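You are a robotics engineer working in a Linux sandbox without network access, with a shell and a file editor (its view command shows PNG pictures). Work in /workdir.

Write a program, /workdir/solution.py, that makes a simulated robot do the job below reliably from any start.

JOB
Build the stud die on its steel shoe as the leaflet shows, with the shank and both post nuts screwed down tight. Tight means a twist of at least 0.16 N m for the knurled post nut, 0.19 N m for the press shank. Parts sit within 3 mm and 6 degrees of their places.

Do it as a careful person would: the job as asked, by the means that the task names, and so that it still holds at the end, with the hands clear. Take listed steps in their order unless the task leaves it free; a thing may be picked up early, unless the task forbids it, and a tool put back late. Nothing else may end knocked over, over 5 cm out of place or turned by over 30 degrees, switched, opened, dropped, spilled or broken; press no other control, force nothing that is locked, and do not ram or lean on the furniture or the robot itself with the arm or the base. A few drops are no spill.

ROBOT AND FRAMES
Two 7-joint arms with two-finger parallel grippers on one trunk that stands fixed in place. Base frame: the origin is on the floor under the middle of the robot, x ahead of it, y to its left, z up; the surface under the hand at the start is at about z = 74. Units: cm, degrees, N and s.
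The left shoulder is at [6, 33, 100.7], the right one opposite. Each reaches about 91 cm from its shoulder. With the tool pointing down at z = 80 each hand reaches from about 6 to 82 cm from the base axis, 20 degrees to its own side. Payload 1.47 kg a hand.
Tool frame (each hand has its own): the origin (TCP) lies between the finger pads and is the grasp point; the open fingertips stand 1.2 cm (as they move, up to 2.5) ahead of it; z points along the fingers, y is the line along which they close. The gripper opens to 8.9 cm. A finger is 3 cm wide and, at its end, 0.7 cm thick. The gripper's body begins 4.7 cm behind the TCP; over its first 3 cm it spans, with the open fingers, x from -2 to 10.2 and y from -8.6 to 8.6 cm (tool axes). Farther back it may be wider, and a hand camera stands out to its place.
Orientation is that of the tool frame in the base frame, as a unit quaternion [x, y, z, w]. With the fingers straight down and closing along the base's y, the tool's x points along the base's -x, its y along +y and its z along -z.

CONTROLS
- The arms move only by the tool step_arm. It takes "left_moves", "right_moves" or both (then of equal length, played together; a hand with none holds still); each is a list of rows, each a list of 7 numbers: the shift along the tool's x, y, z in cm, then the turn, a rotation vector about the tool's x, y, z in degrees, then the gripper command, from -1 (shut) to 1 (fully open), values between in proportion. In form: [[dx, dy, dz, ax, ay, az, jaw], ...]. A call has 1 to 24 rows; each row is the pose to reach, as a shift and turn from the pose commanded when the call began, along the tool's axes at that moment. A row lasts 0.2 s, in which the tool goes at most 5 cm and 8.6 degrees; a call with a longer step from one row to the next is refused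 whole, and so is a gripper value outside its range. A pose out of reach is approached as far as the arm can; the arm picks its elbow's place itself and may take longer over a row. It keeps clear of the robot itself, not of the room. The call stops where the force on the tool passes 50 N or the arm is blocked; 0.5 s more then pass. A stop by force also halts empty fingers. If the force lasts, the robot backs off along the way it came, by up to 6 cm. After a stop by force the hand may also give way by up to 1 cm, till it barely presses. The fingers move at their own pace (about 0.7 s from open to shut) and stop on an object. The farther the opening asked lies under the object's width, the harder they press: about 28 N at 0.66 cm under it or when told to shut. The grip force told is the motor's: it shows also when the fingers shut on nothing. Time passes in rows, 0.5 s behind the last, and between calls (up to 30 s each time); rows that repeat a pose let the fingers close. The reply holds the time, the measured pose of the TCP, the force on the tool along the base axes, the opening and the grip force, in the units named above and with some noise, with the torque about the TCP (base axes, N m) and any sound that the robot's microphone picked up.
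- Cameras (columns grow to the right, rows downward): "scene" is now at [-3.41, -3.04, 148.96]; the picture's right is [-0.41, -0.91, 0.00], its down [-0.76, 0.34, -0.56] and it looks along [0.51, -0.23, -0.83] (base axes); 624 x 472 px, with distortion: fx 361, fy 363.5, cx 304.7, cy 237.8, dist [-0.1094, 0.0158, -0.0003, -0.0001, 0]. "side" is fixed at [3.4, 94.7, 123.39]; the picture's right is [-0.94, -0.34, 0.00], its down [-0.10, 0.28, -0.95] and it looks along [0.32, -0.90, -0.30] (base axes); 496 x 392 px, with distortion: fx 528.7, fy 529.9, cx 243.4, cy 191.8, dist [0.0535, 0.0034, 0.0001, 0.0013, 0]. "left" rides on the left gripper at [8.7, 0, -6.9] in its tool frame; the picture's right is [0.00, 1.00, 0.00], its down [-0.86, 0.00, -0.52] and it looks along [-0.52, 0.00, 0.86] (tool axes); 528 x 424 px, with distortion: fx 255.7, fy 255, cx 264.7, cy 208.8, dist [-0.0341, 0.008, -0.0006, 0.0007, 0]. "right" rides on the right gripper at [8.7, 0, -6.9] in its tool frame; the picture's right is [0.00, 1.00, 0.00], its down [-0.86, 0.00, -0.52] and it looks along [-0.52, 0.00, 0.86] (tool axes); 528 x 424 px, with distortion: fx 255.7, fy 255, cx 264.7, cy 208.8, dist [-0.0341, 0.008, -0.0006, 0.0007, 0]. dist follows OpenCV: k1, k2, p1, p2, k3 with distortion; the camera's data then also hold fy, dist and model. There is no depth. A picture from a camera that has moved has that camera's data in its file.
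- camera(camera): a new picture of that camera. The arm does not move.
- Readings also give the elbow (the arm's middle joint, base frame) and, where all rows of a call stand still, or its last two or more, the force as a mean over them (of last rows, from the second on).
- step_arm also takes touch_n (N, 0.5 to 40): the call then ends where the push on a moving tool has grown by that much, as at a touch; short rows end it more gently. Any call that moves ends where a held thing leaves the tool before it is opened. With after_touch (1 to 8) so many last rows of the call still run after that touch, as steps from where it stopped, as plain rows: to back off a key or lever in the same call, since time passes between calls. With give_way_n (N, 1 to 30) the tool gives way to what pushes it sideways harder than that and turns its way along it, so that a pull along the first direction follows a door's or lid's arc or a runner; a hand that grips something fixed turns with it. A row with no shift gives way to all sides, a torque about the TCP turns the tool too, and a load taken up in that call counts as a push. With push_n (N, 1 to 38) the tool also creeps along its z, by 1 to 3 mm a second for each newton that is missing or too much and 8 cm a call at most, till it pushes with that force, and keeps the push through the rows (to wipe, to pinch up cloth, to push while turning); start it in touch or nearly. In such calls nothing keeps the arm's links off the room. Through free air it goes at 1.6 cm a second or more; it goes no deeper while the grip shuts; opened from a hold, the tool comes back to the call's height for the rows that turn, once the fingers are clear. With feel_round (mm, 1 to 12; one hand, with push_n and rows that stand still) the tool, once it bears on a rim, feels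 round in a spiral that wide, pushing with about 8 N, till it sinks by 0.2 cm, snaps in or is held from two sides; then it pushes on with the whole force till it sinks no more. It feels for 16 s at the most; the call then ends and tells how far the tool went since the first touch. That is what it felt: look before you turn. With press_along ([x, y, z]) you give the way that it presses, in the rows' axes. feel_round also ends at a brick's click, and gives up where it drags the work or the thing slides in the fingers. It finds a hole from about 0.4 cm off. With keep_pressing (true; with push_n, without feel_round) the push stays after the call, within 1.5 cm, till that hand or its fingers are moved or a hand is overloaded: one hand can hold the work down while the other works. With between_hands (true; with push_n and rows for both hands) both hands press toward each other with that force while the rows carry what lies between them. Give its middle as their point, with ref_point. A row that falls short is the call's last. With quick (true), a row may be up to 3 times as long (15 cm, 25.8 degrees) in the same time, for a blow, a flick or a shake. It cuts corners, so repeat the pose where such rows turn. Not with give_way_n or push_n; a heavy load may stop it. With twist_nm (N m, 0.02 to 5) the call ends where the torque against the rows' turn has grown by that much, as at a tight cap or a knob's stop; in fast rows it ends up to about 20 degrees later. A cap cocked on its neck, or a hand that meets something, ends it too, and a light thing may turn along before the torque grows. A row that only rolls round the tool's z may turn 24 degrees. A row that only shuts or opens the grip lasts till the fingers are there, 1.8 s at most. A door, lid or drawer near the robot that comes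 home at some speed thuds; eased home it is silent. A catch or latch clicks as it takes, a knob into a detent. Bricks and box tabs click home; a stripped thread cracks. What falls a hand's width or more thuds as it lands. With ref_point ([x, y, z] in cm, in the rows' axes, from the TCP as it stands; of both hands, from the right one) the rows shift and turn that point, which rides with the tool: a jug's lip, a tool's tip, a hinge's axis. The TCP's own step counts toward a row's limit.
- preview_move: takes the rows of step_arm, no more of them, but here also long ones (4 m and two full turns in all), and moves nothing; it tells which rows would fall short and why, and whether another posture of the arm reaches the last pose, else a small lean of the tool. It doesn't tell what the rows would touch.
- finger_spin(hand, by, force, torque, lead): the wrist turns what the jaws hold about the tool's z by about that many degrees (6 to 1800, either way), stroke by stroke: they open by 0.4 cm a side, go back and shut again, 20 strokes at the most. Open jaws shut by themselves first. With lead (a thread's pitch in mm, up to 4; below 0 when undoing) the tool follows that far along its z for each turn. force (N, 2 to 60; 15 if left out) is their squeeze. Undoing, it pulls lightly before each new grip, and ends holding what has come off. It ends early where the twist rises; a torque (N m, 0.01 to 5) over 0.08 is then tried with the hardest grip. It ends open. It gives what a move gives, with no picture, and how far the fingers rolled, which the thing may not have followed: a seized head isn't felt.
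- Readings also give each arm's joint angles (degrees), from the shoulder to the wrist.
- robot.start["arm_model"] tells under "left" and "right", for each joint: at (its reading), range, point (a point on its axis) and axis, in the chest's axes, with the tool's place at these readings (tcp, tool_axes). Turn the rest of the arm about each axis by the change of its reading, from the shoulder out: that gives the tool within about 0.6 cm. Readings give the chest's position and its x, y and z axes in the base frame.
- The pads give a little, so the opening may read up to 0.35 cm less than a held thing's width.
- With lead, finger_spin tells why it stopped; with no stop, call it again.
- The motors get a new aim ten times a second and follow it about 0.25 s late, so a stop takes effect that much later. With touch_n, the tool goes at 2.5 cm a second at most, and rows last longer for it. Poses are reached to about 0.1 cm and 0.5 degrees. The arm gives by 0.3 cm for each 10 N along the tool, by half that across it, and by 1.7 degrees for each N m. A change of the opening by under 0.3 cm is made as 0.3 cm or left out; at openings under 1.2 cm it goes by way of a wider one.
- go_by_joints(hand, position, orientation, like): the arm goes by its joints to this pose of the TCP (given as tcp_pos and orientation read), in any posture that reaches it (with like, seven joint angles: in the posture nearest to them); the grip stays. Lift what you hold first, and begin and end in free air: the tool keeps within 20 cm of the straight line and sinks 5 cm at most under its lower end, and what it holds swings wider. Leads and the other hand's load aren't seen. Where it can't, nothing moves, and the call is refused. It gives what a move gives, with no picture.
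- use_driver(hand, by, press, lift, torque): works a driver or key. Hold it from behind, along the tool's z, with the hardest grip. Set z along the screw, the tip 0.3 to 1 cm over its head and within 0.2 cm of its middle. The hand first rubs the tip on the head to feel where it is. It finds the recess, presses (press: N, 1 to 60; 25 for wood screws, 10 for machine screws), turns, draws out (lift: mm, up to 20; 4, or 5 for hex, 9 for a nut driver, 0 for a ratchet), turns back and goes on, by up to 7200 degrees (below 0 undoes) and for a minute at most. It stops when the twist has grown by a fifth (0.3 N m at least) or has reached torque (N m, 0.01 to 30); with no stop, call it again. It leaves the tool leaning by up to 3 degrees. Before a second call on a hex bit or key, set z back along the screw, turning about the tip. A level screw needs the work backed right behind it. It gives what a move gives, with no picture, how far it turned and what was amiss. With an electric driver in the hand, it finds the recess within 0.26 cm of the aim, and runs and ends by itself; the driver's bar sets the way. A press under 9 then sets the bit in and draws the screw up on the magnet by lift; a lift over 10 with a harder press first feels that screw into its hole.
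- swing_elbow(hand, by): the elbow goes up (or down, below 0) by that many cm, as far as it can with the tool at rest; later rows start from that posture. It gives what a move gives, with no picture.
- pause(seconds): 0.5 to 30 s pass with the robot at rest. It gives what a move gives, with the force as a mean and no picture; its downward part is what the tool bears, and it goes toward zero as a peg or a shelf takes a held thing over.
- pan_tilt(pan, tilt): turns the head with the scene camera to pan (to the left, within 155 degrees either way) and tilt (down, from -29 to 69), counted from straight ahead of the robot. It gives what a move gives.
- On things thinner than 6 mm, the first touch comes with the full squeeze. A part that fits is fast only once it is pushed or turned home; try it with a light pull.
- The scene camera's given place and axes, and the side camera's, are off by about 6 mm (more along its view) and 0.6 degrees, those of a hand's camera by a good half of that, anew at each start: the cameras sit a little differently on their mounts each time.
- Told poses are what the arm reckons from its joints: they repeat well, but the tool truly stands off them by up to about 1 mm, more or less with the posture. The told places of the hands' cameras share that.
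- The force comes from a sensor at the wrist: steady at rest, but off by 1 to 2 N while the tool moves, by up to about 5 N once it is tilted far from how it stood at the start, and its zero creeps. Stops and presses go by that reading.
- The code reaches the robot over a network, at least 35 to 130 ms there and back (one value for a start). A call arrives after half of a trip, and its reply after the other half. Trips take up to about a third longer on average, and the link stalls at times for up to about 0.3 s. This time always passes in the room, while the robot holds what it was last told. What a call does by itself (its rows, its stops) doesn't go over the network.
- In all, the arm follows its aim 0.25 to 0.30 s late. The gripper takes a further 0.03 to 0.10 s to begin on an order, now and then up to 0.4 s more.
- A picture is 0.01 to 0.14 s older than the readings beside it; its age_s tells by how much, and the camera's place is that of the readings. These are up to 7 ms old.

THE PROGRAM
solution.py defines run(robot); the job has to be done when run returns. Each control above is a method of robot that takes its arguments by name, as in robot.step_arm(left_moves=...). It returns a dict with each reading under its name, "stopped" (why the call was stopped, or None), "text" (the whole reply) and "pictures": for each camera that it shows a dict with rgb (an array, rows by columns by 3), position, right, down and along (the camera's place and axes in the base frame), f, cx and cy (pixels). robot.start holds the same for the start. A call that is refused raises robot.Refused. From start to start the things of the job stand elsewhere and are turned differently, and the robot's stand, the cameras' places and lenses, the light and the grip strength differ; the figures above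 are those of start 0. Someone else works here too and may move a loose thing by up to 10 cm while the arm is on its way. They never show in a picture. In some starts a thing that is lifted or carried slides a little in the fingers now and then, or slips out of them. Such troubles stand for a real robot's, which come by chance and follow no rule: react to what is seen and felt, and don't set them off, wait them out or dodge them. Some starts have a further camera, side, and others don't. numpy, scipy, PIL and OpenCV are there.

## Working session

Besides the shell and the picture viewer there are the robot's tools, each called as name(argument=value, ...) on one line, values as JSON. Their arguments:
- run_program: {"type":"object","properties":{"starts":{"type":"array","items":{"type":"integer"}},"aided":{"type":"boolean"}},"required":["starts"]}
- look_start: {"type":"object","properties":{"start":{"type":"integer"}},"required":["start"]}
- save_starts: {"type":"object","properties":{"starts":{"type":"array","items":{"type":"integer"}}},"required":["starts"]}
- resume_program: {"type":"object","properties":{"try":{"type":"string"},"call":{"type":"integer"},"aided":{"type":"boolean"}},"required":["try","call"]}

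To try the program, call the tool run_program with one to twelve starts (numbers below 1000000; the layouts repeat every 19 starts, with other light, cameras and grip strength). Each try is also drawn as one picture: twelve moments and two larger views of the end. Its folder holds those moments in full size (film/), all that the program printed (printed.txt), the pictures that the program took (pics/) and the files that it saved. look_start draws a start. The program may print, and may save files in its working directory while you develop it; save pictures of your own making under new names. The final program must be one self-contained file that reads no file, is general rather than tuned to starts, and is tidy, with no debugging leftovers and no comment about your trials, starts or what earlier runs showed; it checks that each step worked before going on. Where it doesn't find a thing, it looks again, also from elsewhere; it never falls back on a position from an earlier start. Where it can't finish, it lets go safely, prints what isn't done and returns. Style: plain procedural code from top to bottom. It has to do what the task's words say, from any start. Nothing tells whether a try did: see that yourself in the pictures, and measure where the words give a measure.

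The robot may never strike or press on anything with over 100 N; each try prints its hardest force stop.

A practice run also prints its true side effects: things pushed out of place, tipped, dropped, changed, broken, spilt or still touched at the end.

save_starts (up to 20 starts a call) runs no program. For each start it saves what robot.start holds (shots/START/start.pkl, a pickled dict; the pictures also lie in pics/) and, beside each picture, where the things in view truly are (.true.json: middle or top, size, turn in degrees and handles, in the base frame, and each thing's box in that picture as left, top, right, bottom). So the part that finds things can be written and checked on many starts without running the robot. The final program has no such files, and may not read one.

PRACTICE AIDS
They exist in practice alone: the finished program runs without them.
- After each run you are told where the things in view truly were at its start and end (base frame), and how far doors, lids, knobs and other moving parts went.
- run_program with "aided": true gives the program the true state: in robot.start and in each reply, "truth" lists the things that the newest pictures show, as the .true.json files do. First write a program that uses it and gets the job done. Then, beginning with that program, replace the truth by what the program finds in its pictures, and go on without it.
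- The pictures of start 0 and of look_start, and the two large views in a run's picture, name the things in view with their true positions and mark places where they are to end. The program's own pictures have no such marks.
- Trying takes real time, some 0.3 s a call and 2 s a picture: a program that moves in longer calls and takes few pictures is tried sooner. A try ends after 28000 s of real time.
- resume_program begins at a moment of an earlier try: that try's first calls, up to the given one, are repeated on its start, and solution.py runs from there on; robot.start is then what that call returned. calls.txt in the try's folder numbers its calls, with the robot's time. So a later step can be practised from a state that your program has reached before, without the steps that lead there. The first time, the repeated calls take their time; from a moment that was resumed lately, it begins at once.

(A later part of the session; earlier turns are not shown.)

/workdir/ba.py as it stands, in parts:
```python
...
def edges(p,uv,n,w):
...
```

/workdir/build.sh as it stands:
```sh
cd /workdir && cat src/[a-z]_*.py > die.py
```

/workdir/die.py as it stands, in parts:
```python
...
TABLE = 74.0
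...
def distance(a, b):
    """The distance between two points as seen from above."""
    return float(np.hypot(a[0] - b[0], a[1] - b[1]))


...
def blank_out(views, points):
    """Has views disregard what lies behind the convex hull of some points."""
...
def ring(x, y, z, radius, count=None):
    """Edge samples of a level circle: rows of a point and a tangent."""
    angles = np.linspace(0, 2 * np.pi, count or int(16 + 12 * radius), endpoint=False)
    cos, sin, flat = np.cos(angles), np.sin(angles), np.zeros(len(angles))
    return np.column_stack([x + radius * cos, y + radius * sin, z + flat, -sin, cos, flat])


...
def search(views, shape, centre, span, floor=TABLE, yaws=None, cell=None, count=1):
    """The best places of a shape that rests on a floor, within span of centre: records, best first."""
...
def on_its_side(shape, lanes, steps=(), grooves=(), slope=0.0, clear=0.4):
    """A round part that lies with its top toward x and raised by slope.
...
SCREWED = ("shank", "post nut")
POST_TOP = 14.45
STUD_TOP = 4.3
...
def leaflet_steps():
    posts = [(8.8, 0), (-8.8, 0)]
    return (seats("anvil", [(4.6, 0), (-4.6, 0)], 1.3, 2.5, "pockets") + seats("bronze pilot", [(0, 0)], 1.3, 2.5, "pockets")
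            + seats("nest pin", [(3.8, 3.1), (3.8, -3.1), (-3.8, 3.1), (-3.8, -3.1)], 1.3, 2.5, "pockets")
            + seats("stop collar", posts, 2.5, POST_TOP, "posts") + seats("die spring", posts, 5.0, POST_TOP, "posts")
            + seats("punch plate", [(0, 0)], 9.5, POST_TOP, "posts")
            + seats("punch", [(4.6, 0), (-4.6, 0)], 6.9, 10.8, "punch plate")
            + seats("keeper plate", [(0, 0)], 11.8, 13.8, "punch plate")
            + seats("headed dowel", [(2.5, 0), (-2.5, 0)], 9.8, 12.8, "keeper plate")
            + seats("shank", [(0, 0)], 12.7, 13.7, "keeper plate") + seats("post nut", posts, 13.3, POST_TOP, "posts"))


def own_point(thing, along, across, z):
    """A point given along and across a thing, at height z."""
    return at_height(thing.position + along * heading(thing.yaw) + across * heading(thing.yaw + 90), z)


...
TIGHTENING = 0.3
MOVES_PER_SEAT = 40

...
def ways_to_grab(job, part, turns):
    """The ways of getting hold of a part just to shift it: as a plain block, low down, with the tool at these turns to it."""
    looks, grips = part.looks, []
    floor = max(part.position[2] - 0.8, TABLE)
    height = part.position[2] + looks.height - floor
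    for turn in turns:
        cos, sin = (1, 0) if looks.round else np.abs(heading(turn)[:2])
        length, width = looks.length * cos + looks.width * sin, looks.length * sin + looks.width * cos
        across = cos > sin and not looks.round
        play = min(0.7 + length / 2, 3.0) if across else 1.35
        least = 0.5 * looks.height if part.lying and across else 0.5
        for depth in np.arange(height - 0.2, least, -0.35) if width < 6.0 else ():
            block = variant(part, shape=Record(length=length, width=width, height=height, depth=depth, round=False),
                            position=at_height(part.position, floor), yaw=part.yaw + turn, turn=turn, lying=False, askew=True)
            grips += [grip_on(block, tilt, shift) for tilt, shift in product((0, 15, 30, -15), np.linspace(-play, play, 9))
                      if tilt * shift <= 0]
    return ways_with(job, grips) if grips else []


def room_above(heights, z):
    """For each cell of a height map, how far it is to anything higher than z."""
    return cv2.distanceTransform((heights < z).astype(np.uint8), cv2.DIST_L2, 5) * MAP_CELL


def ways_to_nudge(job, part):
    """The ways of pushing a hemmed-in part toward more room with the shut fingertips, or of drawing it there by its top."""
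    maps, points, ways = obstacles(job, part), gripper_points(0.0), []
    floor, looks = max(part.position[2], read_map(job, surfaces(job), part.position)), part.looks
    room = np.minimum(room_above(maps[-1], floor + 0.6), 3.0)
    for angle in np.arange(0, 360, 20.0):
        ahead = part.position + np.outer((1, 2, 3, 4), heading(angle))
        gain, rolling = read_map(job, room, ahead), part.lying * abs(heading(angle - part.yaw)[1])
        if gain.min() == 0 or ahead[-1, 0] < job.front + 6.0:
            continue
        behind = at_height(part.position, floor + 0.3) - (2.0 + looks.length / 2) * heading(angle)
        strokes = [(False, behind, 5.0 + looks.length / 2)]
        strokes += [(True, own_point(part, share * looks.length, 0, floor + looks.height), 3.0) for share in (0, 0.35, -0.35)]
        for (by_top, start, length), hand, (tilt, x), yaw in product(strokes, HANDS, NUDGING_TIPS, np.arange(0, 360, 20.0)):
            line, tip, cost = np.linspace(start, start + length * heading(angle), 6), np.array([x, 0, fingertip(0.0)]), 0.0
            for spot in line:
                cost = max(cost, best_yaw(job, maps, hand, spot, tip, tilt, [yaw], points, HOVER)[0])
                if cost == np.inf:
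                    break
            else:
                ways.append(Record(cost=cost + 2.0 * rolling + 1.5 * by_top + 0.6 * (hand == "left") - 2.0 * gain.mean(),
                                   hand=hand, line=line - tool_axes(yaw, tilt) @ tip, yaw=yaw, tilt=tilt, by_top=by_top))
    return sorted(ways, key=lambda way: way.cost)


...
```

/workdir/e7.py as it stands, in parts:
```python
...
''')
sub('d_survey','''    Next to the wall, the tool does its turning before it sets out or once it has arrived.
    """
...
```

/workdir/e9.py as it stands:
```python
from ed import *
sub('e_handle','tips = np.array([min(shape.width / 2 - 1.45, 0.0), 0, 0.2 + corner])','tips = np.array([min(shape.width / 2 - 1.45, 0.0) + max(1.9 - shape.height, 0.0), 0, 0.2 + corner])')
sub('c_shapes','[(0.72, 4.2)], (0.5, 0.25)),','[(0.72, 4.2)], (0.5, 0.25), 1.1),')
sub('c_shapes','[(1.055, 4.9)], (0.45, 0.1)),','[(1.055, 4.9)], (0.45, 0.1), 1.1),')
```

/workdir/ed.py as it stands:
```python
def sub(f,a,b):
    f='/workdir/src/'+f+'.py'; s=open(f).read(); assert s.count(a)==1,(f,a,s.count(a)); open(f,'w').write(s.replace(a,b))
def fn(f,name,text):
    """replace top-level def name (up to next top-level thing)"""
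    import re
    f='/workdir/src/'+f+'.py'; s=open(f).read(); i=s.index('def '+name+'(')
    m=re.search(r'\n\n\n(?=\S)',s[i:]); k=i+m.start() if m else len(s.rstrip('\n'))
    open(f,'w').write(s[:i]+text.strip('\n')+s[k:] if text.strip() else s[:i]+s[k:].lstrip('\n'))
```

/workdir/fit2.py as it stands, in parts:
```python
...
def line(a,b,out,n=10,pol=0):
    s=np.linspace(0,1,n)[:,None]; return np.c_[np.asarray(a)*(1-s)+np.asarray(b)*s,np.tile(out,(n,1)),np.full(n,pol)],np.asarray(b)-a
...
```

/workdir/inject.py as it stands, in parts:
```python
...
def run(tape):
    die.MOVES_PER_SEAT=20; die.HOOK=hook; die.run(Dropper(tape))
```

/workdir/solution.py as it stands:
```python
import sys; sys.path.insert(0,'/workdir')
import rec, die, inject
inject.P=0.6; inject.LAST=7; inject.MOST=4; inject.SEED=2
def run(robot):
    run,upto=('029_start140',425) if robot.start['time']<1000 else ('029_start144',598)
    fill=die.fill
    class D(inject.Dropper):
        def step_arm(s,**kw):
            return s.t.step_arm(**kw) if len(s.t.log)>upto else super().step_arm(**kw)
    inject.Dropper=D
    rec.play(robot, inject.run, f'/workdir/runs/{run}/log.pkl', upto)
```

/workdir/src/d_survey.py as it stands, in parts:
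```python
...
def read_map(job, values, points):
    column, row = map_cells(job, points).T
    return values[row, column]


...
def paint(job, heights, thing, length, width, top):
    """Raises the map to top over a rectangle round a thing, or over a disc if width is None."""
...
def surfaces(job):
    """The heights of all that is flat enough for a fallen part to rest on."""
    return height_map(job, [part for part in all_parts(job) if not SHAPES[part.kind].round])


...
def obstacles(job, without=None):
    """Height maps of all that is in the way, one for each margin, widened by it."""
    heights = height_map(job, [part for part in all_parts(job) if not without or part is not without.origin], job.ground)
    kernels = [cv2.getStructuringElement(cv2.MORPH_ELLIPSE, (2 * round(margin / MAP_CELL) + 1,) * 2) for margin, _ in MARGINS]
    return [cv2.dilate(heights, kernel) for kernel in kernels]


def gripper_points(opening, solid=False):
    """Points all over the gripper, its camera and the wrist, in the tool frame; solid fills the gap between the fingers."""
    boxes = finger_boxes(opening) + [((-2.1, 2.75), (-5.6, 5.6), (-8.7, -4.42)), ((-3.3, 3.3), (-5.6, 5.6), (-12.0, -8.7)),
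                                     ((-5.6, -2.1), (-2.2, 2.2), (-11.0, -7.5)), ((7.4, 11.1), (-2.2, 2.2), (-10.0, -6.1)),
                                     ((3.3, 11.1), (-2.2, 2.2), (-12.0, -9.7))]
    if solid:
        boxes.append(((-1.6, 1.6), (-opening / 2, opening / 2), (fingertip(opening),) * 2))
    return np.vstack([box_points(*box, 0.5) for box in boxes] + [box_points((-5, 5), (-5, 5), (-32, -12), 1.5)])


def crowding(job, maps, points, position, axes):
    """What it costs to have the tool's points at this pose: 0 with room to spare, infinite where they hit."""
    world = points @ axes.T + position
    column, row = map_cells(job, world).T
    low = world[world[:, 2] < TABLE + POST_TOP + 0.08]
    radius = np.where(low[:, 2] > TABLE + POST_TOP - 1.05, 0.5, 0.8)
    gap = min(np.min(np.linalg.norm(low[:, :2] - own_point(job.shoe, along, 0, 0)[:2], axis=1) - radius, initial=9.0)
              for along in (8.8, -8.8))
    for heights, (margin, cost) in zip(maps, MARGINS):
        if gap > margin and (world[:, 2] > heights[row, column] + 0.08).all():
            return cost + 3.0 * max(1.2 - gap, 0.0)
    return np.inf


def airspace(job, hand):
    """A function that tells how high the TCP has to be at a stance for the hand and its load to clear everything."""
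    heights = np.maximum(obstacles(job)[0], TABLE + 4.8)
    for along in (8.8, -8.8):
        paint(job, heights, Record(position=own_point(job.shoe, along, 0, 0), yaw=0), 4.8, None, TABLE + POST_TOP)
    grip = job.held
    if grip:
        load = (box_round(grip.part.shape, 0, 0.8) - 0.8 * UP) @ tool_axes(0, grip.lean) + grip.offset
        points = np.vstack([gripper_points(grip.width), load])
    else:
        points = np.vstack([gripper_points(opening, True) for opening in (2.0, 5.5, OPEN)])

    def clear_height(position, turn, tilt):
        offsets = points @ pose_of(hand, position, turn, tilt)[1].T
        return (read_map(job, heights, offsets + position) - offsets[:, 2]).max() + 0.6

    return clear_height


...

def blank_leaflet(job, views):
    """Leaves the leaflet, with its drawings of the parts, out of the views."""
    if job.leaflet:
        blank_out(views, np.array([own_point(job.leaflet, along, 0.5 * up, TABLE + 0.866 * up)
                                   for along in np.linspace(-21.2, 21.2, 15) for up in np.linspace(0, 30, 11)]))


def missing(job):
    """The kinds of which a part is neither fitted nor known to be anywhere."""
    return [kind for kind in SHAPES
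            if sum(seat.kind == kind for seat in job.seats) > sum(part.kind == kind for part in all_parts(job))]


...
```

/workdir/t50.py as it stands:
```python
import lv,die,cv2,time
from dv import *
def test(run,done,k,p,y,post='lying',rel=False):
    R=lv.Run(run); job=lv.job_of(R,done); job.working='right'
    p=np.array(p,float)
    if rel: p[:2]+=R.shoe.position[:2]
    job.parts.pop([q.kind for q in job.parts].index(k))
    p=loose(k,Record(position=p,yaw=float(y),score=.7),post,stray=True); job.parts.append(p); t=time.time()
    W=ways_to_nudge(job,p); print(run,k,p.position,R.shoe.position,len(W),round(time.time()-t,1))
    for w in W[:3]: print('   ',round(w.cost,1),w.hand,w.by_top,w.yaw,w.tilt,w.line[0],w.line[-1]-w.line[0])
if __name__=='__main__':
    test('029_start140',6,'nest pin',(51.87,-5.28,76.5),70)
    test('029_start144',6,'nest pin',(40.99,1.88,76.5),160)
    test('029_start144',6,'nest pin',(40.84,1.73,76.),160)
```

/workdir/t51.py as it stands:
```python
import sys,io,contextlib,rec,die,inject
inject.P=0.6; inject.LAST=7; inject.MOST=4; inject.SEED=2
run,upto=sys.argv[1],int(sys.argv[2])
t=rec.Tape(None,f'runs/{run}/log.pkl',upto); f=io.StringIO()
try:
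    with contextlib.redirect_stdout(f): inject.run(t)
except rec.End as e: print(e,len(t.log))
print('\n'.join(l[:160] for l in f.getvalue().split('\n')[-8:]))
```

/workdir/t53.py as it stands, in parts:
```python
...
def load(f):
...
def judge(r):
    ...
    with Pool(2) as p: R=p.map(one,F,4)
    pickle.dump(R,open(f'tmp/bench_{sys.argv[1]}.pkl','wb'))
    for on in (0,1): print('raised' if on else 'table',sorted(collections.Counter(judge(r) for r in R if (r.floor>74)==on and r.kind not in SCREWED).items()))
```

```bash
cd /workdir; cat > t54.py <<'EOF'
import sys,re
from t53 import *
R=pickle.load(open(f'tmp/bench_{sys.argv[1]}.pkl','rb'))
for r in R:
    j=judge(r)
    if re.search(sys.argv[2],j+(' raised' if r.floor>74 else ' table')+' '+r.kind): print(r.name[2:].replace('start',''),j,r.floor,r.T,r.line[9:])
EOF
python t54.py base "(wrong|WRONG|far|unsure).* (nest|anvil|bronze|stop|die|punch|head)|lying-ok raised" | cut -c1-190; python t54.py base "SURE-none.* (nest|anvil|bronze|stop|die|punch|head)" | awk '{print $1}' | cut -d_ -f1,2 | sort | uniq -c | tr '\n' ' '
```

```text
4_108_360 lying-ok 75.80000305175781 ((52.6, 7.9, 76.5), (90, -149)) nest pin lying  [52.46  7.95 75.8 ] 120 0.55 0 [0.63, 0.62, 0.55]
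4_108_407 lying-ok 75.80000305175781 ((51.2, 6.5, 76.5), (90, -23)) nest pin lying  [51.21  6.55 75.8 ] 70 0.58 0 [0.57, 0.57, 0.58]
4_108_453 lying-ok 75.80000305175781 ((52.5, 10.0, 76.5), (90, -8)) nest pin lying  [52.46 10.1  75.8 ] 80 0.54 0 [0.6, 0.55, 0.54]
4_108_697 lying-wrong 76.5 ((51.0, -24.9, 80.0), (90, 35)) die spring lying askew [ 51.81 -26.9   77.  ] 40 0.21 0 [0.24, 0, 0.22]
4_109_339 lying-ok 76.5 ((43.4, -30.7, 77.1), (90, 59)) nest pin lying  [ 43.4  -30.63  76.5 ] 150 0.49 0 [0.57, 0.59, 0.49]
4_109_386 lying-unsure 76.5 ((43.0, -30.3, 77.1), (90, 39)) nest pin lying askew [ 43.05 -30.13  76.5 ] 130 0.39 0 [0.59, 0.58, 0.39]
4_109_508 lying-ok 76.5 ((42.7, -31.2, 77.1), (90, 38)) nest pin lying  [ 42.75 -31.03  76.5 ] 130 0.42 0 [0.55, 0.57, 0.42]
4_109_832 askew-far 74.0 ((18.6, -22.6, 74.0), (56, -90)) punch plate standing askew [ 13.06 -33.66  74.  ] 93 0.38 0.13 [0.38, 0, 0]
4_109_898 askew-far 74.0 ((18.6, -22.3, 74.0), (56, -90)) punch plate standing askew [ 12.96 -32.15  74.  ] 92 0.37 0.1 [0.37, 0, 0]
6_110_200 lying-ok 75.80000305175781 ((51.7, 11.6, 76.5), (90, 12)) nest pin lying  [51.62 11.61 75.8 ] 100 0.61 0 [0.55, 0.55, 0.61]
6_112_248 lying-SUREWRONG 74.0 ((43.8, 11.2, 76.2), (90, -73)) bronze pilot lying  [43.58 11.68 74.  ] 20 0.45 0 [0.45, 0.47, 0.45]
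6_113_356 lying-ok 76.5 ((52.3, -24.8, 77.1), (89, -39)) nest pin lying  [ 52.32 -24.7   76.5 ] 60 0.41 0 [0.48, 0.49, 0.41]
6_115_313 lying-ok 75.80000305175781 ((51.9, 17.3, 76.5), (90, -167)) nest pin lying  [51.79 17.24 75.8 ] 100 0.51 0 [0.47, 0.44, 0.55]
6_119_222 lying-ok 76.5 ((50.6, -11.6, 77.1), (90, -68)) nest pin lying  [ 50.58 -11.5   76.5 ] 20 0.5 0 [0.48, 0.49, 0.51]
6_120_470 lying-ok 76.5 ((58.5, -18.8, 77.1), (90, 171)) nest pin lying  [ 58.69 -18.83  76.5 ] 90 0.45 0 [0.49, 0.5, 0.45]
9_134_594 lying-unsure 76.5 ((52.8, -24.9, 77.1), (89, -22)) nest pin lying askew [ 52.92 -24.83  76.5 ] 70 0.37 0 [0.53, 0.48, 0.37]
9_135_325 lying-ok 75.80000305175781 ((58.3, -1.5, 76.5), (90, -101)) nest pin lying  [58.2  -1.64 75.8 ] 170 0.51 0 [0.52, 0.5, 0.51]
9_136_375 lying-ok 76.5 ((52.3, -18.7, 77.1), (90, -23)) nest pin lying  [ 52.37 -18.53  76.5 ] 60 0.49 0 [0.6, 0.6, 0.49]
9_137_108 lying-wrong 76.5 ((44.6, -15.4, 76.4), (90, -143)) anvil standing askew [ 44.36 -14.92  75.3 ] 0 0.44 0.24 [0.44, 0, 0.23]
9_137_176 lying-wrong 76.5 ((44.6, -15.5, 76.4), (90, -141)) anvil standing askew [ 43.99 -15.34  75.3 ] 0 0.45 0.23 [0.45, 0, 0.23]
9_139_503 lying-ok 75.80000305175781 ((59.0, 4.9, 76.5), (90, -43)) nest pin lying  [58.83  5.   75.8 ] 50 0.56 0 [0.55, 0.54, 0.56]
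9_140_425 lying-ok 76.5 ((51.9, -5.5, 77.1), (90, -26)) nest pin lying  [51.87 -5.28 76.5 ] 70 0.42 0 [0.49, 0.5, 0.42]
9_142_215 standing-wrong 74.0 ((59.9, -29.2, 75.6), (0, 49)) bronze pilot inverted askew [ 59.89 -29.23  74.  ] 0 0.68 0.42 [0.66, 0.68, 0.28]
9_142_322 standing-wrong 74.0 ((59.9, -29.1, 75.6), (0, 53)) bronze pilot inverted askew [ 59.95 -29.05  74.  ] 0 0.67 0.41 [0.66, 0.67, 0.27]
9_142_409 standing-wrong 74.0 ((60.1, -29.0, 75.6), (0, -62)) bronze pilot inverted askew [ 60.1  -29.02  74.  ] 0 0.69 0.41 [0.68, 0.69, 0.26]
9_142_497 standing-wrong 74.0 ((60.0, -29.0, 75.6), (0, 2)) bronze pilot inverted askew [ 59.96 -29.02  74.  ] 0 0.68 0.39 [0.67, 0.68, 0.27]
9_142_670 standing-wrong 74.0 ((60.1, -29.1, 75.6), (0, 71)) bronze pilot inverted askew [ 60.1 -29.1  74. ] 0 0.69 0.43 [0.67, 0.69, 0.27]
9_142_855 lying-ok 75.30000305175781 ((52.7, -10.8, 74.6), (90, -160)) nest pin lying  [ 52.78 -10.85  74.  ] 110 0.72 0 [0.24, 0.24, 0.72]
9_142_872 standing-unsure 75.30000305175781 ((52.2, -11.0, 75.7), (0, 149)) nest pin standing askew [ 52.16 -11.01  74.  ] 0 0.55 0.33 [0.55, 0.43, 0.22]
9_145_211 lying-ok 76.5 ((59.3, -28.6, 77.6), (90, -52)) anvil lying  [ 59.23 -28.5   76.5 ] 40 0.48 0 [0.41, 0, 0.48]
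9_145_261 lying-ok 76.5 ((59.1, -29.1, 77.6), (90, -49)) anvil lying  [ 58.88 -29.    76.5 ] 40 0.47 0 [0.45, 0, 0.48]
0_140_470 lying-wrong 76.5 ((53.4, -2.9, 77.1), (90, -26)) nest pin inverted askew [52.43 -2.8  75.3 ] 0 0.49 0.39 [0.5, 0.5, 0.31]
0_140_666 lying-wrong 76.5 ((52.4, -3.6, 77.1), (90, 163)) nest pin standing askew [52.79 -2.77 75.3 ] 0 0.48 0.5 [0.51, 0.52, 0.28]
      1 0_140       3 1_144       3 4_102       2 4_103       6 4_104       3 4_105       1 4_108       1 6_112       1 6_113       1 6_118       1 6_120       1 9_136       1 9_141       1 9_142       4 9_144       7 9_145 
```

```bash
cd /workdir; python - <<'EOF'
from ed import *
sub('d_survey','''def missing(job):''','''def blank_posts(job, views):
    """Leaves the posts, which hide what lies behind them, out of the views."""
    for along in (8.8, -8.8):
        x, y, top = own_point(job.shoe, along, 0, TABLE + POST_TOP)
        foot = read_map(job, surfaces(job), (x, y)) + 1.5
        blank_out(views, np.vstack([ring(x, y, z, radius)[:, :3] for z, radius in ((foot, 0.95), (top - 1.0, 0.95), (top, 0.6))]))


def missing(job):''')
sub('d_survey','''    blank_leaflet(job, views)
    views[-1].tag = "identify"''','''    blank_leaflet(job, views)
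    blank_posts(job, views)
    views[-1].tag = "identify"''')
EOF
sh build.sh; OMP_NUM_THREADS=1 python t53.py posts; python t54.py posts "(lying|standing)-.* raised (nest|anvil)" | cut -c1-170;  python t54.py posts "SURE-none raised" | cut -c1-170
```

```text
table [('SURE-none', 28), ('askew-far', 2), ('inverted-ok', 14), ('lying-SUREWRONG', 1), ('lying-ok', 40), ('none', 45), ('standing-ok', 57), ('standing-wrong', 5)]
raised [('SURE-none', 15), ('askew-ok', 17), ('lying-ok', 17), ('lying-unsure', 4), ('lying-wrong', 3), ('none', 28), ('standing-ok', 9), ('standing-unsure', 1)]
4_105_162 standing-ok 76.5 ((52.6, -18.0, 77.8), (180, -36)) anvil standing  [ 52.58 -18.02  76.5 ] 0 0.92 0.83 [0.92, 0, 0.22]
4_108_360 lying-ok 75.80000305175781 ((52.6, 7.9, 76.5), (90, -149)) nest pin lying  [52.46  7.95 75.8 ] 120 0.55 0 [0.63, 0.62, 0.55]
4_108_407 lying-ok 75.80000305175781 ((51.2, 6.5, 76.5), (90, -23)) nest pin lying  [51.21  6.55 75.8 ] 70 0.58 0 [0.57, 0.57, 0.58]
4_108_453 lying-ok 75.80000305175781 ((52.5, 10.0, 76.5), (90, -8)) nest pin lying  [52.46 10.1  75.8 ] 80 0.54 0 [0.6, 0.55, 0.54]
4_109_339 lying-ok 76.5 ((43.4, -30.7, 77.1), (90, 59)) nest pin lying  [ 43.4  -30.63  76.5 ] 150 0.48 0 [0.57, 0.59, 0.48]
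4_109_386 lying-unsure 76.5 ((43.0, -30.3, 77.1), (90, 39)) nest pin lying askew [ 43.05 -30.13  76.5 ] 130 0.38 0 [0.59, 0.58, 0.38]
4_109_508 lying-ok 76.5 ((42.7, -31.2, 77.1), (90, 38)) nest pin lying  [ 42.75 -31.03  76.5 ] 130 0.4 0 [0.55, 0.57, 0.4]
6_110_200 lying-ok 75.80000305175781 ((51.7, 11.6, 76.5), (90, 12)) nest pin lying  [51.62 11.61 75.8 ] 100 0.61 0 [0.55, 0.55, 0.61]
6_110_325 standing-ok 75.80000305175781 ((52.0, 22.0, 76.0), (0, -90)) nest pin standing  [52.02 22.06 74.3 ] 0 0.9 0.71 [0.9, 0.88, 0.45]
6_111_212 standing-ok 76.5 ((46.1, -2.2, 77.8), (180, -35)) anvil standing  [46.1  -2.27 76.5 ] 0 0.89 0.81 [0.89, 0, 0.27]
6_113_356 lying-ok 76.5 ((52.3, -24.8, 77.1), (89, -39)) nest pin lying  [ 52.32 -24.7   76.5 ] 60 0.41 0 [0.49, 0.49, 0.41]
6_115_232 standing-ok 75.80000305175781 ((52.0, 13.0, 76.0), (0, -79)) nest pin standing  [52.09 12.99 74.3 ] 0 0.93 0.41 [0.91, 0.93, 0.3]
6_115_313 lying-ok 75.80000305175781 ((51.9, 17.3, 76.5), (90, -167)) nest pin lying  [51.79 17.24 75.8 ] 100 0.51 0 [0.47, 0.44, 0.55]
6_116_423 standing-ok 76.5 ((57.7, -19.6, 78.2), (0, -88)) nest pin standing  [ 57.63 -19.48  76.5 ] 0 0.74 0.42 [0.74, 0.68, 0.36]
6_119_222 lying-ok 76.5 ((50.6, -11.6, 77.1), (90, -68)) nest pin lying  [ 50.58 -11.5   76.5 ] 20 0.5 0 [0.48, 0.49, 0.51]
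6_120_470 lying-ok 76.5 ((58.5, -18.8, 77.1), (90, 171)) nest pin lying  [ 58.69 -18.83  76.5 ] 90 0.44 0 [0.54, 0.49, 0.44]
9_134_594 lying-unsure 76.5 ((52.8, -24.9, 77.1), (89, -22)) nest pin lying askew [ 52.92 -24.83  76.5 ] 70 0.36 0 [0.53, 0.48, 0.36]
9_135_325 lying-ok 75.80000305175781 ((58.3, -1.5, 76.5), (90, -101)) nest pin lying  [58.2  -1.64 75.8 ] 170 0.51 0 [0.52, 0.5, 0.51]
9_136_375 lying-ok 76.5 ((52.3, -18.7, 77.1), (90, -23)) nest pin lying  [ 52.37 -18.53  76.5 ] 60 0.49 0 [0.6, 0.6, 0.49]
9_137_108 lying-wrong 76.5 ((44.6, -15.4, 76.4), (90, -143)) anvil standing askew [ 44.36 -14.92  75.3 ] 0 0.44 0.24 [0.44, 0, 0.23]
9_137_176 lying-wrong 76.5 ((44.6, -15.5, 76.4), (90, -141)) anvil standing askew [ 43.99 -15.34  75.3 ] 0 0.45 0.23 [0.45, 0, 0.23]
9_137_641 standing-ok 75.80000305175781 ((47.1, 15.4, 77.6), (0, -96)) nest pin standing  [47.05 15.42 75.8 ] 0 0.86 0.74 [0.86, 0.83, 0.32]
9_138_212 standing-ok 76.5 ((57.4, -9.6, 77.8), (0, 153)) anvil standing  [57.32 -9.54 76.5 ] 0 0.88 0.8 [0.88, 0, 0.21]
9_139_503 lying-ok 75.80000305175781 ((59.0, 4.9, 76.5), (90, -43)) nest pin lying  [58.83  5.   75.8 ] 50 0.56 0 [0.55, 0.54, 0.56]
9_140_179 standing-ok 76.5 ((47.2, -8.1, 77.8), (0, 32)) anvil standing  [47.18 -7.93 76.5 ] 0 0.87 0.81 [0.87, 0, 0.19]
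9_140_329 standing-ok 76.5 ((53.1, -6.2, 77.0), (0, 34)) nest pin standing  [52.97 -6.03 75.3 ] 0 0.65 0.41 [0.64, 0.65, 0.3]
9_140_425 lying-ok 76.5 ((51.9, -5.5, 77.1), (90, -26)) nest pin lying  [51.87 -5.13 76.5 ] 70 0.42 0 [0.48, 0.49, 0.42]
9_142_855 lying-ok 75.30000305175781 ((52.7, -10.8, 74.6), (90, -160)) nest pin lying  [ 52.78 -10.85  74.  ] 110 0.72 0 [0.24, 0.24, 0.72]
9_142_872 standing-unsure 75.30000305175781 ((52.2, -11.0, 75.7), (0, 149)) nest pin standing askew [ 52.16 -11.01  74.  ] 0 0.55 0.33 [0.55, 0.43, 0.22]
9_145_211 lying-ok 76.5 ((59.3, -28.6, 77.6), (90, -52)) anvil lying  [ 59.23 -28.5   76.5 ] 40 0.48 0 [0.41, 0, 0.48]
9_145_261 lying-ok 76.5 ((59.1, -29.1, 77.6), (90, -49)) anvil lying  [ 58.88 -29.    76.5 ] 40 0.47 0 [0.45, 0, 0.48]
0_140_470 lying-unsure 76.5 ((53.4, -2.9, 77.1), (90, -26)) nest pin lying askew [53.32 -2.63 76.5 ] 70 0.33 0 [0.51, 0.49, 0.33]
0_140_666 lying-unsure 76.5 ((52.4, -3.6, 77.1), (90, 163)) nest pin lying askew [52.52 -3.43 76.5 ] 70 0.36 0 [0.51, 0.5, 0.36]
4_102_353 SURE-none 76.5 None nest pin lying  [53.92 -6.96 76.5 ] 130 0.43 0 [0.53, 0.48, 0.43]
4_103_374 SURE-none 76.5 None bronze pilot inverted  [ 45.08 -30.    75.3 ] 0 0.89 0.84 [0.59, 0.89, 0.38]
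4_104_244 SURE-none 76.5 None nest pin standing  [61.95 -6.15 75.3 ] 0 0.71 0.41 [0.71, 0.69, 0.27]
4_104_348 SURE-none 76.5 None nest pin standing  [68.26 -6.18 75.3 ] 0 0.69 0.42 [0.69, 0.62, 0.27]
6_113_489 SURE-none 75.80000305175781 None nest pin standing  [51.9  17.98 74.3 ] 0 0.58 0.38 [0.59, 0.6, 0.31]
6_115_898 SURE-none 76.5 None shank standing  [ 54.5  -27.53  76.5 ] 0 0.78 0.6 [0.78, 0.55, 0.33]
6_119_815 SURE-none 76.5 None post nut standing  [ 50.81 -14.02  76.5 ] 0 0.63 0.74 [0.63, 0.63, 0.31]
6_120_264 SURE-none 75.80000305175781 None nest pin inverted  [57.49  2.2  75.8 ] 0 0.57 0.39 [0.59, 0.61, 0.35]
9_136_726 SURE-none 75.80000305175781 None nest pin inverted  [57.48  7.24 75.8 ] 0 0.58 0.48 [0.62, 0.61, 0.39]
9_141_398 SURE-none 75.80000305175781 None nest pin inverted  [46.38  7.17 74.  ] 0 0.6 0.38 [0.61, 0.61, 0.43]
9_144_598 SURE-none 76.5 None nest pin lying  [40.89  1.88 76.5 ] 160 0.41 0 [0.5, 0.48, 0.43]
9_145_550 SURE-none 76.5 None nest pin standing  [ 57.84 -20.35  76.5 ] 0 0.78 0.45 [0.78, 0.68, 0.29]
0_140_856 SURE-none 75.80000305175781 None nest pin inverted  [53.94 26.73 75.8 ] 0 0.56 0.39 [0.6, 0.56, 0.28]
1_144_1032 SURE-none 76.5 None nest pin lying  [42.04  3.93 76.5 ] 130 0.51 0 [0.52, 0.51, 0.51]
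1_144_650 SURE-none 76.5 None nest pin lying  [43.09  1.88 76.5 ] 150 0.5 0 [0.49, 0.51, 0.5]
1_144_656 SURE-none 76.5 None nest pin lying  [43.14  1.73 76.5 ] 150 0.49 0 [0.5, 0.52, 0.49]
1_144_723 SURE-none 76.5 None nest pin lying  [42.19  2.48 76.5 ] 130 0.49 0 [0.51, 0.52, 0.49]
```

```bash
cd /workdir; python t54.py posts "(standing|inverted)-.* table nest|SURE-none table nest" | awk '{print $2,$(NF-4),$(NF-3)}' | sort | tr '\n' ';'; cat > t55.py <<'EOF'
from t53 import *
R=pickle.load(open('tmp/bench_posts.pkl','rb'))
C=[]
for r in R:
    if r.kind=='nest pin' and (judge(r).startswith('lying') or r.name in('031_start144_650','031_start144_723','029_start144_598')):
        c=load(f'tmp/cases/{r.name}.pkl'); die.blank_posts(c.job,c.views); c.pos=np.array(r.T[0]) if r.T else r.position+0.6*UP; c.level=74 if c.pos[2]<75 else 75.8 if c.pos[2]<76.8 else 76.5
        c.lying=True; C.append(c)
    elif r.kind=='nest pin' and len(C)%2 and r.floor>76:
        c=load(f'tmp/cases/{r.name}.pkl'); die.blank_posts(c.job,c.views); c.pos=c.place; c.level=76.5; c.lying=False; C.append(c)
def shape(lanes,h):
    s=on_its_side(SHAPES['nest pin'],lanes)
    if h: s.edges[:,2]=h
    return s
for lanes,h in (((0.5,0.7),0),((0.5,0.7),0.85),((0.5,0.7),0.6),((0.4,0.6),0.85),((0.35,0.6,0.9),0.85),((0.5,1),0),((0.5,1),0.75),((0.4,0.7,1),0.75),((1,),0),((0.75,1),0)):
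    s=shape(lanes,h); out={}
    for c in C:
        f=search(c.views,s,c.pos,1.0 if c.lying else 2.5,c.level)[0]; out.setdefault((c.lying,c.level),[]).append((f.score,distance(f.position,c.pos)))
    print(lanes,h,' | '.join('%s n%d %.2f %.2f err %.2f'%(k,len(v),np.mean(v,0)[0],(np.min if k[0] else np.max)(v,0)[0],np.mean(v,0)[1]) for k,v in sorted(out.items())))
EOF
echo; python t55.py
```

```text
SURE-none 0.57 0;SURE-none 0.58 0.47;SURE-none 0.63 0.45;SURE-none 0.67 0;SURE-none 0.68 0;SURE-none 0.7 0;SURE-none 0.74 0;SURE-none 0.76 0;SURE-none 0.76 0;SURE-none 0.76 0;SURE-none 0.76 0.77;SURE-none 0.77 0;SURE-none 0.77 0.5;SURE-none 0.78 0.61;SURE-none 0.79 0;SURE-none 0.79 0.68;SURE-none 0.81 0;inverted-ok 0.66 0.55;inverted-ok 0.67 0.47;inverted-ok 0.73 0.7;inverted-ok 0.74 0.67;inverted-ok 0.75 0.64;inverted-ok 0.78 0.77;inverted-ok 0.8 0.61;inverted-ok 0.8 0.79;inverted-ok 0.8 0.83;inverted-ok 0.81 0.76;inverted-ok 0.82 0.74;inverted-ok 0.82 0.83;inverted-ok 0.84 0.8;standing-ok 0.6 0.55;standing-ok 0.62 0.48;standing-ok 0.63 0.41;standing-ok 0.63 0.42;standing-ok 0.65 0.47;standing-ok 0.68 0.44;standing-ok 0.7 0.58;standing-ok 0.72 0.58;standing-ok 0.73 0.58;standing-ok 0.74 0.59;
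(0.5, 0.7) 0 (False, 76.5) n5 0.35 0.49 err 2.13 | (True, 74) n25 0.75 0.53 err 0.08 | (True, 75.8) n7 0.55 0.50 err 0.12 | (True, 76.5) n14 0.43 0.33 err 0.15
(0.5, 0.7) 0.85 (False, 76.5) n5 0.36 0.48 err 1.99 | (True, 74) n25 0.77 0.57 err 0.10 | (True, 75.8) n7 0.52 0.47 err 0.15 | (True, 76.5) n14 0.43 0.31 err 0.17
(0.5, 0.7) 0.6 (False, 76.5) n5 0.35 0.46 err 1.74 | (True, 74) n25 0.74 0.55 err 0.11 | (True, 75.8) n7 0.47 0.41 err 0.21 | (True, 76.5) n14 0.41 0.30 err 0.21
(0.4, 0.6) 0.85 (False, 76.5) n5 0.38 0.51 err 2.02 | (True, 74) n25 0.79 0.57 err 0.11 | (True, 75.8) n7 0.52 0.47 err 0.11 | (True, 76.5) n14 0.45 0.34 err 0.16
(0.35, 0.6, 0.9) 0.85 (False, 76.5) n5 0.36 0.49 err 1.61 | (True, 74) n25 0.74 0.53 err 0.08 | (True, 75.8) n7 0.53 0.48 err 0.09 | (True, 76.5) n14 0.41 0.33 err 0.17
(0.5, 1) 0 (False, 76.5) n5 0.31 0.42 err 1.91 | (True, 74) n25 0.68 0.58 err 0.08 | (True, 75.8) n7 0.40 0.36 err 0.14 | (True, 76.5) n14 0.35 0.25 err 0.30
(0.5, 1) 0.75 (False, 76.5) n5 0.31 0.42 err 1.74 | (True, 74) n25 0.70 0.60 err 0.06 | (True, 75.8) n7 0.44 0.40 err 0.13 | (True, 76.5) n14 0.35 0.25 err 0.25
(0.4, 0.7, 1) 0.75 (False, 76.5) n5 0.33 0.41 err 1.69 | (True, 74) n25 0.73 0.64 err 0.05 | (True, 75.8) n7 0.45 0.42 err 0.11 | (True, 76.5) n14 0.37 0.26 err 0.24
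(1,) 0 (False, 76.5) n5 0.28 0.34 err 1.79 | (True, 74) n25 0.59 0.48 err 0.13 | (True, 75.8) n7 0.36 0.31 err 0.09 | (True, 76.5) n14 0.30 0.21 err 0.34
(0.75, 1) 0 (False, 76.5) n5 0.32 0.38 err 1.52 | (True, 74) n25 0.66 0.55 err 0.07 | (True, 75.8) n7 0.41 0.37 err 0.12 | (True, 76.5) n14 0.33 0.22 err 0.32
```

```bash
cd /workdir; python - <<'EOF'
import glob,re,collections
rows=[]
for f in sorted(glob.glob('runs/0[23][0-9]_*/out.txt')):
    run=f.split('/')[1]
    if run[:3] not in('026','029','030','031'): continue
    L=open(f).read().split('\n'); last=None; pos=[]
    for i,l in enumerate(L):
        if l.startswith('  appraise'): pos.append(l)
        if l.startswith('IDENT'): pos[-1]+=' '+l.split('|')[-1]
        if l.startswith('  grab'):
            m=re.match(r'  grab (.*) (right|left) (-?\d+) (-?[\d.]+) turn ([\d.]+) gap ([\d.]+) tips ([\d.]+) \[(.*)\]',l)
            if not m: continue
            xy=[float(v) for v in m.group(8).split()[:2]]
            src=[p for p in pos if (q:=re.search(r'\[ *([-\d.]+) +([-\d.]+)',p)) and abs(float(q.group(1))-xy[0])<.1 and abs(float(q.group(2))-xy[1])<.1]
            res='put' if any(x.startswith('  put') for x in L[i+1:i+5]) else ' '.join(x[:32] for x in L[i+1:i+5] if x.startswith(('the','INJ')))
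            rows.append((m.group(1),'lying' if src and 'lying' in src[-1] else 'up',m.group(5),abs(float(m.group(4))),m.group(3),res[-22:],run[2:].replace('start',''),'real' if src and '{(' in src[-1] else '?'))
for r in sorted(set(rows)):
    if r[1]=='lying' or r[3]>1: print(*r)
EOF
```

```text
anvil up 90 1.01 0 put 9_134 real
anvil up 90 1.01 0 put 9_145 real
anvil up 90 1.35 0 put 6_116 real
bronze pilot up 90 1.01 15 put 9_139 real
bronze pilot up 90 1.01 15 put 9_141 real
nest pin lying 0 2.4 0 put 9_139 real
nest pin lying 115 1.01 0 put 9_143 real
nest pin lying 115 1.35 0 put 9_134 real
nest pin lying 115 1.35 0 put 9_136 real
nest pin lying 115 1.35 0 put 9_143 real
nest pin lying 145 2.44 0 in was not gripped; lo 0_140 real
nest pin lying 160 0.63 0 put 6_119 real
nest pin lying 160 2.5 0 put 1_144 ?
nest pin lying 160 2.5 0 put 9_144 ?
nest pin lying 20 2.5 0 put 1_144 ?
nest pin lying 35 2.44 0 in was not gripped; lo 1_144 ?
nest pin lying 90 0.0 15 put 6_119 real
nest pin lying 90 1.35 0 put 9_142 real
nest pin lying 90 1.35 0 put 9_145 ?
nest pin up 0 1.35 0 in was not gripped; lo 0_140 real
nest pin up 0 1.35 0 in was not gripped; lo 6_113 ?
nest pin up 0 1.35 0 in was not gripped; lo 6_120 real
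nest pin up 0 1.35 0 in was not gripped; lo 9_135 real
nest pin up 0 1.35 0 put 9_141 real
nest pin up 90 1.01 0 in was not gripped; lo 1_144 ?
```

```bash
cd /workdir; grep -v -E "again \[|unfold|TROUBLE|inspect|leads|IDENT" runs/031_start144/out.txt | tail -22 | cut -c1-150
```

```text
  appraise nest pin inverted askew [41.57 23.54 74.  ] 0 0.55 0.35 [0.6, 0.59, 0.41]
  grab nest pin right 0 2.44 turn 35 gap 0.7 tips 0.9 [42.7  3.2 75.7] 345 8.7
  down [ 0.05 -0.03  0.05] None
  grip 0.0 [2.39 0.   3.35] [0.8, 0.8, -0.5] [58.4, 26.3, -16.9, 114.5, 11.5, 40.7, -130.6]
the nest pin was not gripped; looking again
  appraise nest pin lying  [42.04  3.93 76.5 ] 130 0.42 0 [0.5, 0.51, 0.42]
  grab nest pin right 0 2.5 turn 20 gap 0.7 tips 0.9 [42.   3.9 75.7] 330 10.8
  down [ 0.03 -0.02 -0.04] None
  grip 1.22 [2.47 0.   3.46] [1.8, 1.1, -0.9] [45.7, 24.3, -2.7, 116.0, 1.6, 39.7, -108.1]
  put nest pin lying True [ 58. -18.  77.] -72 0.0 [ 0.07  0.02 -0.77]
  appraise nest pin lying  [ 56.94 -15.87  74.  ] 110 0.81 0 [0.25, 0.21, 0.81]
  sight nest pin right 50 0.0 290 4.2 0.77 1.0 [0.06 0.  ] -6.0
  down [-0.02 -0.03  0.02] None
  grip 1.18 [0.59 0.   4.47] [0.4, 1.0, -0.2] [-20.8, 43.0, 23.8, 102.9, 38.4, 58.2, -131.9]
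  put nest pin  True [ 58. -20.  78.] -254 -40.0 [0.07 0.01 0.04]
  appraise nest pin inverted  [ 56.96 -17.96  74.  ] 0 0.76 0.79 [0.76, 0.72, 0.12]
  grab nest pin right -40 0.0 turn 180.0 gap 1.3 tips 2.3 [ 57. -18.  74.] 110 3.4
  down [ 0.05 -0.03 -0.05] None
  grip 1.22 [0.09 0.   4.06] [0.4, 0.9, -0.2] [8.1, 39.5, -10.0, 99.2, 47.8, 68.1, 40.2]
  put nest pin lying True [ 57. -21.  77.] -258 50.0 [-0.01  0.01  0.07]
GAVE UP nest pin the nest pin could not be fitted ; looking again {}
Not fitted: stop collar, stop collar, die spring, die spring, punch plate, punch, punch, keeper plate, headed dowel, headed dowel, shank, post nut, po
```

```bash
cd /workdir; python - <<'EOF'
from ed import *
sub('d_survey','''def gripper_points(''','''def with_posts(job, heights, width):
    """A height map with the posts added to it, as wide as this."""
    heights = heights.copy()
    for along in POSTS:
        paint(job, heights, Record(position=own_point(job.shoe, along, 0, 0), yaw=0), width, None, TABLE + POST_TOP)
    return heights


def gripper_points(''')
sub('d_survey','''    heights = np.maximum(obstacles(job)[0], TABLE + 4.8)
    for along in (8.8, -8.8):
        paint(job, heights, Record(position=own_point(job.shoe, along, 0, 0), yaw=0), 4.8, None, TABLE + POST_TOP)
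    grip = job.held
''','''    heights, grip = with_posts(job, np.maximum(obstacles(job)[0], TABLE + 4.8), 4.8), job.held
''')
sub('d_survey','''              for along in (8.8, -8.8))''','''              for along in POSTS)''')
sub('d_survey','''    for along in (8.8, -8.8):
        x, y, top''','''    for along in POSTS:
        x, y, top''')
sub('c_shapes','''POST_TOP = 14.45''','''POSTS = (8.8, -8.8)
POST_TOP = 14.45''')
sub('c_shapes','''    posts = [(8.8, 0), (-8.8, 0)]''','''    posts = [(along, 0) for along in POSTS]''')
sub('e_handle','''room_above(maps[-1], floor + 0.6), 3.0)''','''room_above(with_posts(job, maps[-1], 2.0), floor + 0.6), 4.0)''')
sub('e_handle','''floor + looks.height), 3.0) for share in (0, 0.35, -0.35)]''','''floor + looks.height), 4.0) for share in (0, 0.35, -0.35)]''')
sub('e_handle','''        play = min(0.7 + length / 2, 3.0) if across else 1.35''','''        play = min(0.7 + length / 2, 3.0) - 0.7 * (sin > 0.5) if across else 1.35''')
sub('e_handle','MOVES_PER_SEAT = 40','MOVES_PER_SEAT = 50')
EOF
sh build.sh; python - <<'EOF'
from t50 import *
test('029_start140',6,'nest pin',(51.87,-5.28,76.5),70)
test('029_start140',6,'nest pin',(53.4,-2.9,76.5),64)
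test('029_start144',6,'nest pin',(40.89,1.88,76.5),160)
test('029_start144',6,'nest pin',(43.09,1.88,76.5),150)
test('026_start113',4,'nest pin',(52.32,-24.7,76.5),60)
test('026_start119',18,'post nut',(50.8,-14.02,76.5),0,'standing')
test('026_start111',18,'post nut',(53.44,-19.08,77),10)
EOF
```

```text
029_start140 nest pin [51.87 -5.28 76.5 ] [49.97 -9.88 74.  ] 6 4.7
    2.5 right True 280.0 40 [52.352 -4.585 80.545] [2.    3.464 0.   ]
    2.9 right True 300.0 40 [52.492 -4.534 80.545] [2.    3.464 0.   ]
    3.3 right True 300.0 40 [52.492 -4.534 80.545] [3.064 2.571 0.   ]
029_start140 nest pin [53.4 -2.9 76.5] [49.97 -9.88 74.  ] 311 8.7
    -4.5 right True 300.0 40 [54.136 -2.202 80.545] [3.064 2.571 0.   ]
    -4.5 right True 320.0 0 [54.918 -2.666 80.156] [3.064 2.571 0.   ]
    -4.2 right True 300.0 40 [54.136 -2.202 80.545] [2.    3.464 0.   ]
029_start144 nest pin [40.89  1.88 76.5 ] [39.94 -5.02 74.  ] 14 5.3
    3.6 right True 0.0 40 [42.438  1.473 80.545] [3.759 1.368 0.   ]
    3.6 right True 0.0 40 [42.438  1.473 80.545] [4. 0. 0.]
    4.0 left True 260.0 40 [41.934  1.05  80.545] [3.759 1.368 0.   ]
029_start144 nest pin [43.09  1.88 76.5 ] [39.94 -5.02 74.  ] 314 9.2
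    -3.4 right True 200.0 0 [45.342  1.73  80.156] [3.759 1.368 0.   ]
    -3.2 right True 200.0 0 [45.342  1.73  80.156] [4. 0. 0.]
    -3.1 right True 300.0 20 [43.836  1.778 80.521] [3.064 2.571 0.   ]
026_start113 nest pin [ 52.32 -24.7   76.5 ] [ 50.02 -19.95  74.  ] 205 6.0
    -3.2 right True 180.0 0 [ 54.215 -23.669  80.156] [3.759 1.368 0.   ]
    -2.9 right True 200.0 0 [ 54.137 -23.225  80.156] [3.759 1.368 0.   ]
    -2.8 right True 180.0 0 [ 54.215 -23.669  80.156] [3.064 2.571 0.   ]
026_start119 post nut [ 50.8  -14.02  76.5 ] [ 54.98 -15.    74.  ] 0 6.2
026_start111 post nut [ 53.44 -19.08  77.  ] [ 49.99 -10.03  74.  ] 18 3.9
    -3.2 right True 180.0 0 [ 55.154 -19.007  82.206] [4. 0. 0.]
    -3.1 right True 180.0 0 [ 55.154 -19.007  82.206] [3.759 1.368 0.   ]
    -2.5 right True 180.0 0 [ 55.154 -19.007  82.206] [ 3.759 -1.368  0.   ]
```

```bash
cd /workdir; sed -i 's/^P=0.3; /MOVES=20; P=0.3; /; s/die.MOVES_PER_SEAT=20/die.MOVES_PER_SEAT=MOVES/' inject.py; sed -i 's/^inject.P=0.6;/inject.MOVES=40; inject.P=0.6;/' solution.py; (python t51.py 029_start140 425 > tmp/a.txt 2>&1 &) ; python t51.py 029_start144 598 | head -1; sleep 5; head -1 tmp/a.txt
```

```text
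end of tape 599
end of tape 426
```

resume_program(try="029_start140", call=425, aided=true)

```text
start 140: the program ran to its end; ended at 1289 s after 173 calls; force stops 0; side effects: none; picture: runs/032_start140/film.png
truly, at the start (base frame, cm): bronze pilot middle [40.2, 14.1, 75.6], turned -45.0 degrees; nest pin middle [52.0, 27.0, 76.0], turned -90.0 degrees; nest pin middle [52.0, 23.0, 76.0], turned -90.0 degrees; nest pin middle [52.0, 19.0, 76.0], turned -90.0 degrees; nest pin middle [52.0, 15.0, 76.0], turned -90.0 degrees; punch plate middle [34.9, -7.8, 76.1], turned -86.0 degrees; keeper plate middle [39.0, -34.5, 74.5], turned -13.0 degrees; anvil middle [42.3, 2.9, 75.3], turned 83.0 degrees; stop collar middle [35.3, 35.0, 75.3], turned -153.0 degrees; die spring middle [57.2, 5.3, 76.2], turned -148.0 degrees; punch middle [56.0, 27.0, 76.7], turned -90.0 degrees; headed dowel middle [56.0, 19.0, 76.4], turned -90.0 degrees; anvil middle [47.2, 9.4, 75.3], turned 9.0 degrees; stop collar middle [69.0, 20.0, 75.3], turned -150.0 degrees; die spring middle [56.8, -27.7, 76.2], turned -114.0 degrees; punch middle [56.0, 23.0, 76.7], turned -90.0 degrees
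truly, at the end (base frame, cm): bronze pilot middle [50.0, -10.0, 76.9], turned -36.0 degrees; nest pin middle [53.1, -13.8, 77.0], turned 51.0 degrees; nest pin middle [46.9, -13.8, 77.0], turned -120.0 degrees; nest pin middle [53.1, -6.2, 77.0], turned 23.0 degrees; nest pin middle [46.9, -6.2, 77.0], turned -90.0 degrees; punch plate middle [34.9, -7.8, 76.1], turned -86.0 degrees; keeper plate middle [39.0, -34.5, 74.5], turned -13.0 degrees; anvil middle [50.0, -14.6, 76.6], turned -59.0 degrees; stop collar middle [35.3, 35.0, 75.3], turned -153.0 degrees; die spring middle [57.2, 5.3, 76.2], turned -148.0 degrees; punch middle [56.0, 27.0, 76.7], turned -90.0 degrees; headed dowel middle [56.0, 19.0, 76.4], turned -90.0 degrees; anvil middle [49.9, -5.4, 76.6], turned 60.0 degrees; stop collar middle [69.0, 20.0, 75.3], turned -150.0 degrees; die spring middle [56.8, -27.7, 76.2], turned -114.0 degrees; punch middle [56.0, 23.0, 76.7], turned -90.0 degrees
0 slips 4 injected 6 troubles Not fitted: stop collar, stop collar, die spring, die spring, punch pl
```

resume_program(try="029_start144", call=598, aided=true)

```text
start 144: the program ran to its end; ended at 1634 s after 124 calls; force stops 0; side effects: none; picture: runs/033_start144/film.png
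truly, at the start (base frame, cm): bronze pilot middle [47.7, 2.5, 75.6], turned -153.0 degrees; nest pin middle [42.0, 32.0, 76.0], turned -90.0 degrees; nest pin middle [42.0, 28.0, 76.0], turned -90.0 degrees; nest pin middle [42.0, 24.0, 76.0], turned -90.0 degrees; nest pin middle [42.0, 20.0, 76.0], turned -90.0 degrees; punch plate middle [28.2, 0.3, 76.1], turned -98.0 degrees; keeper plate middle [44.7, -25.6, 74.5], turned 42.0 degrees; anvil middle [37.3, 18.5, 75.3], turned 61.0 degrees; stop collar middle [24.7, 15.6, 75.3], turned -112.0 degrees; die spring middle [50.1, -4.9, 76.2], turned -98.0 degrees; punch middle [46.0, 32.0, 76.7], turned -90.0 degrees; headed dowel middle [46.0, 24.0, 76.4], turned -90.0 degrees; anvil middle [53.6, 16.4, 75.3], turned -119.0 degrees; stop collar middle [27.2, 25.6, 75.3], turned 62.0 degrees; die spring middle [49.0, -9.9, 76.2], turned 177.0 degrees; punch middle [46.0, 28.0, 76.7], turned -90.0 degrees
truly, at the end (base frame, cm): 
1 slips 3 injected 7 troubles Not fitted: stop collar, stop collar, die spring, die spring, punch pl
```

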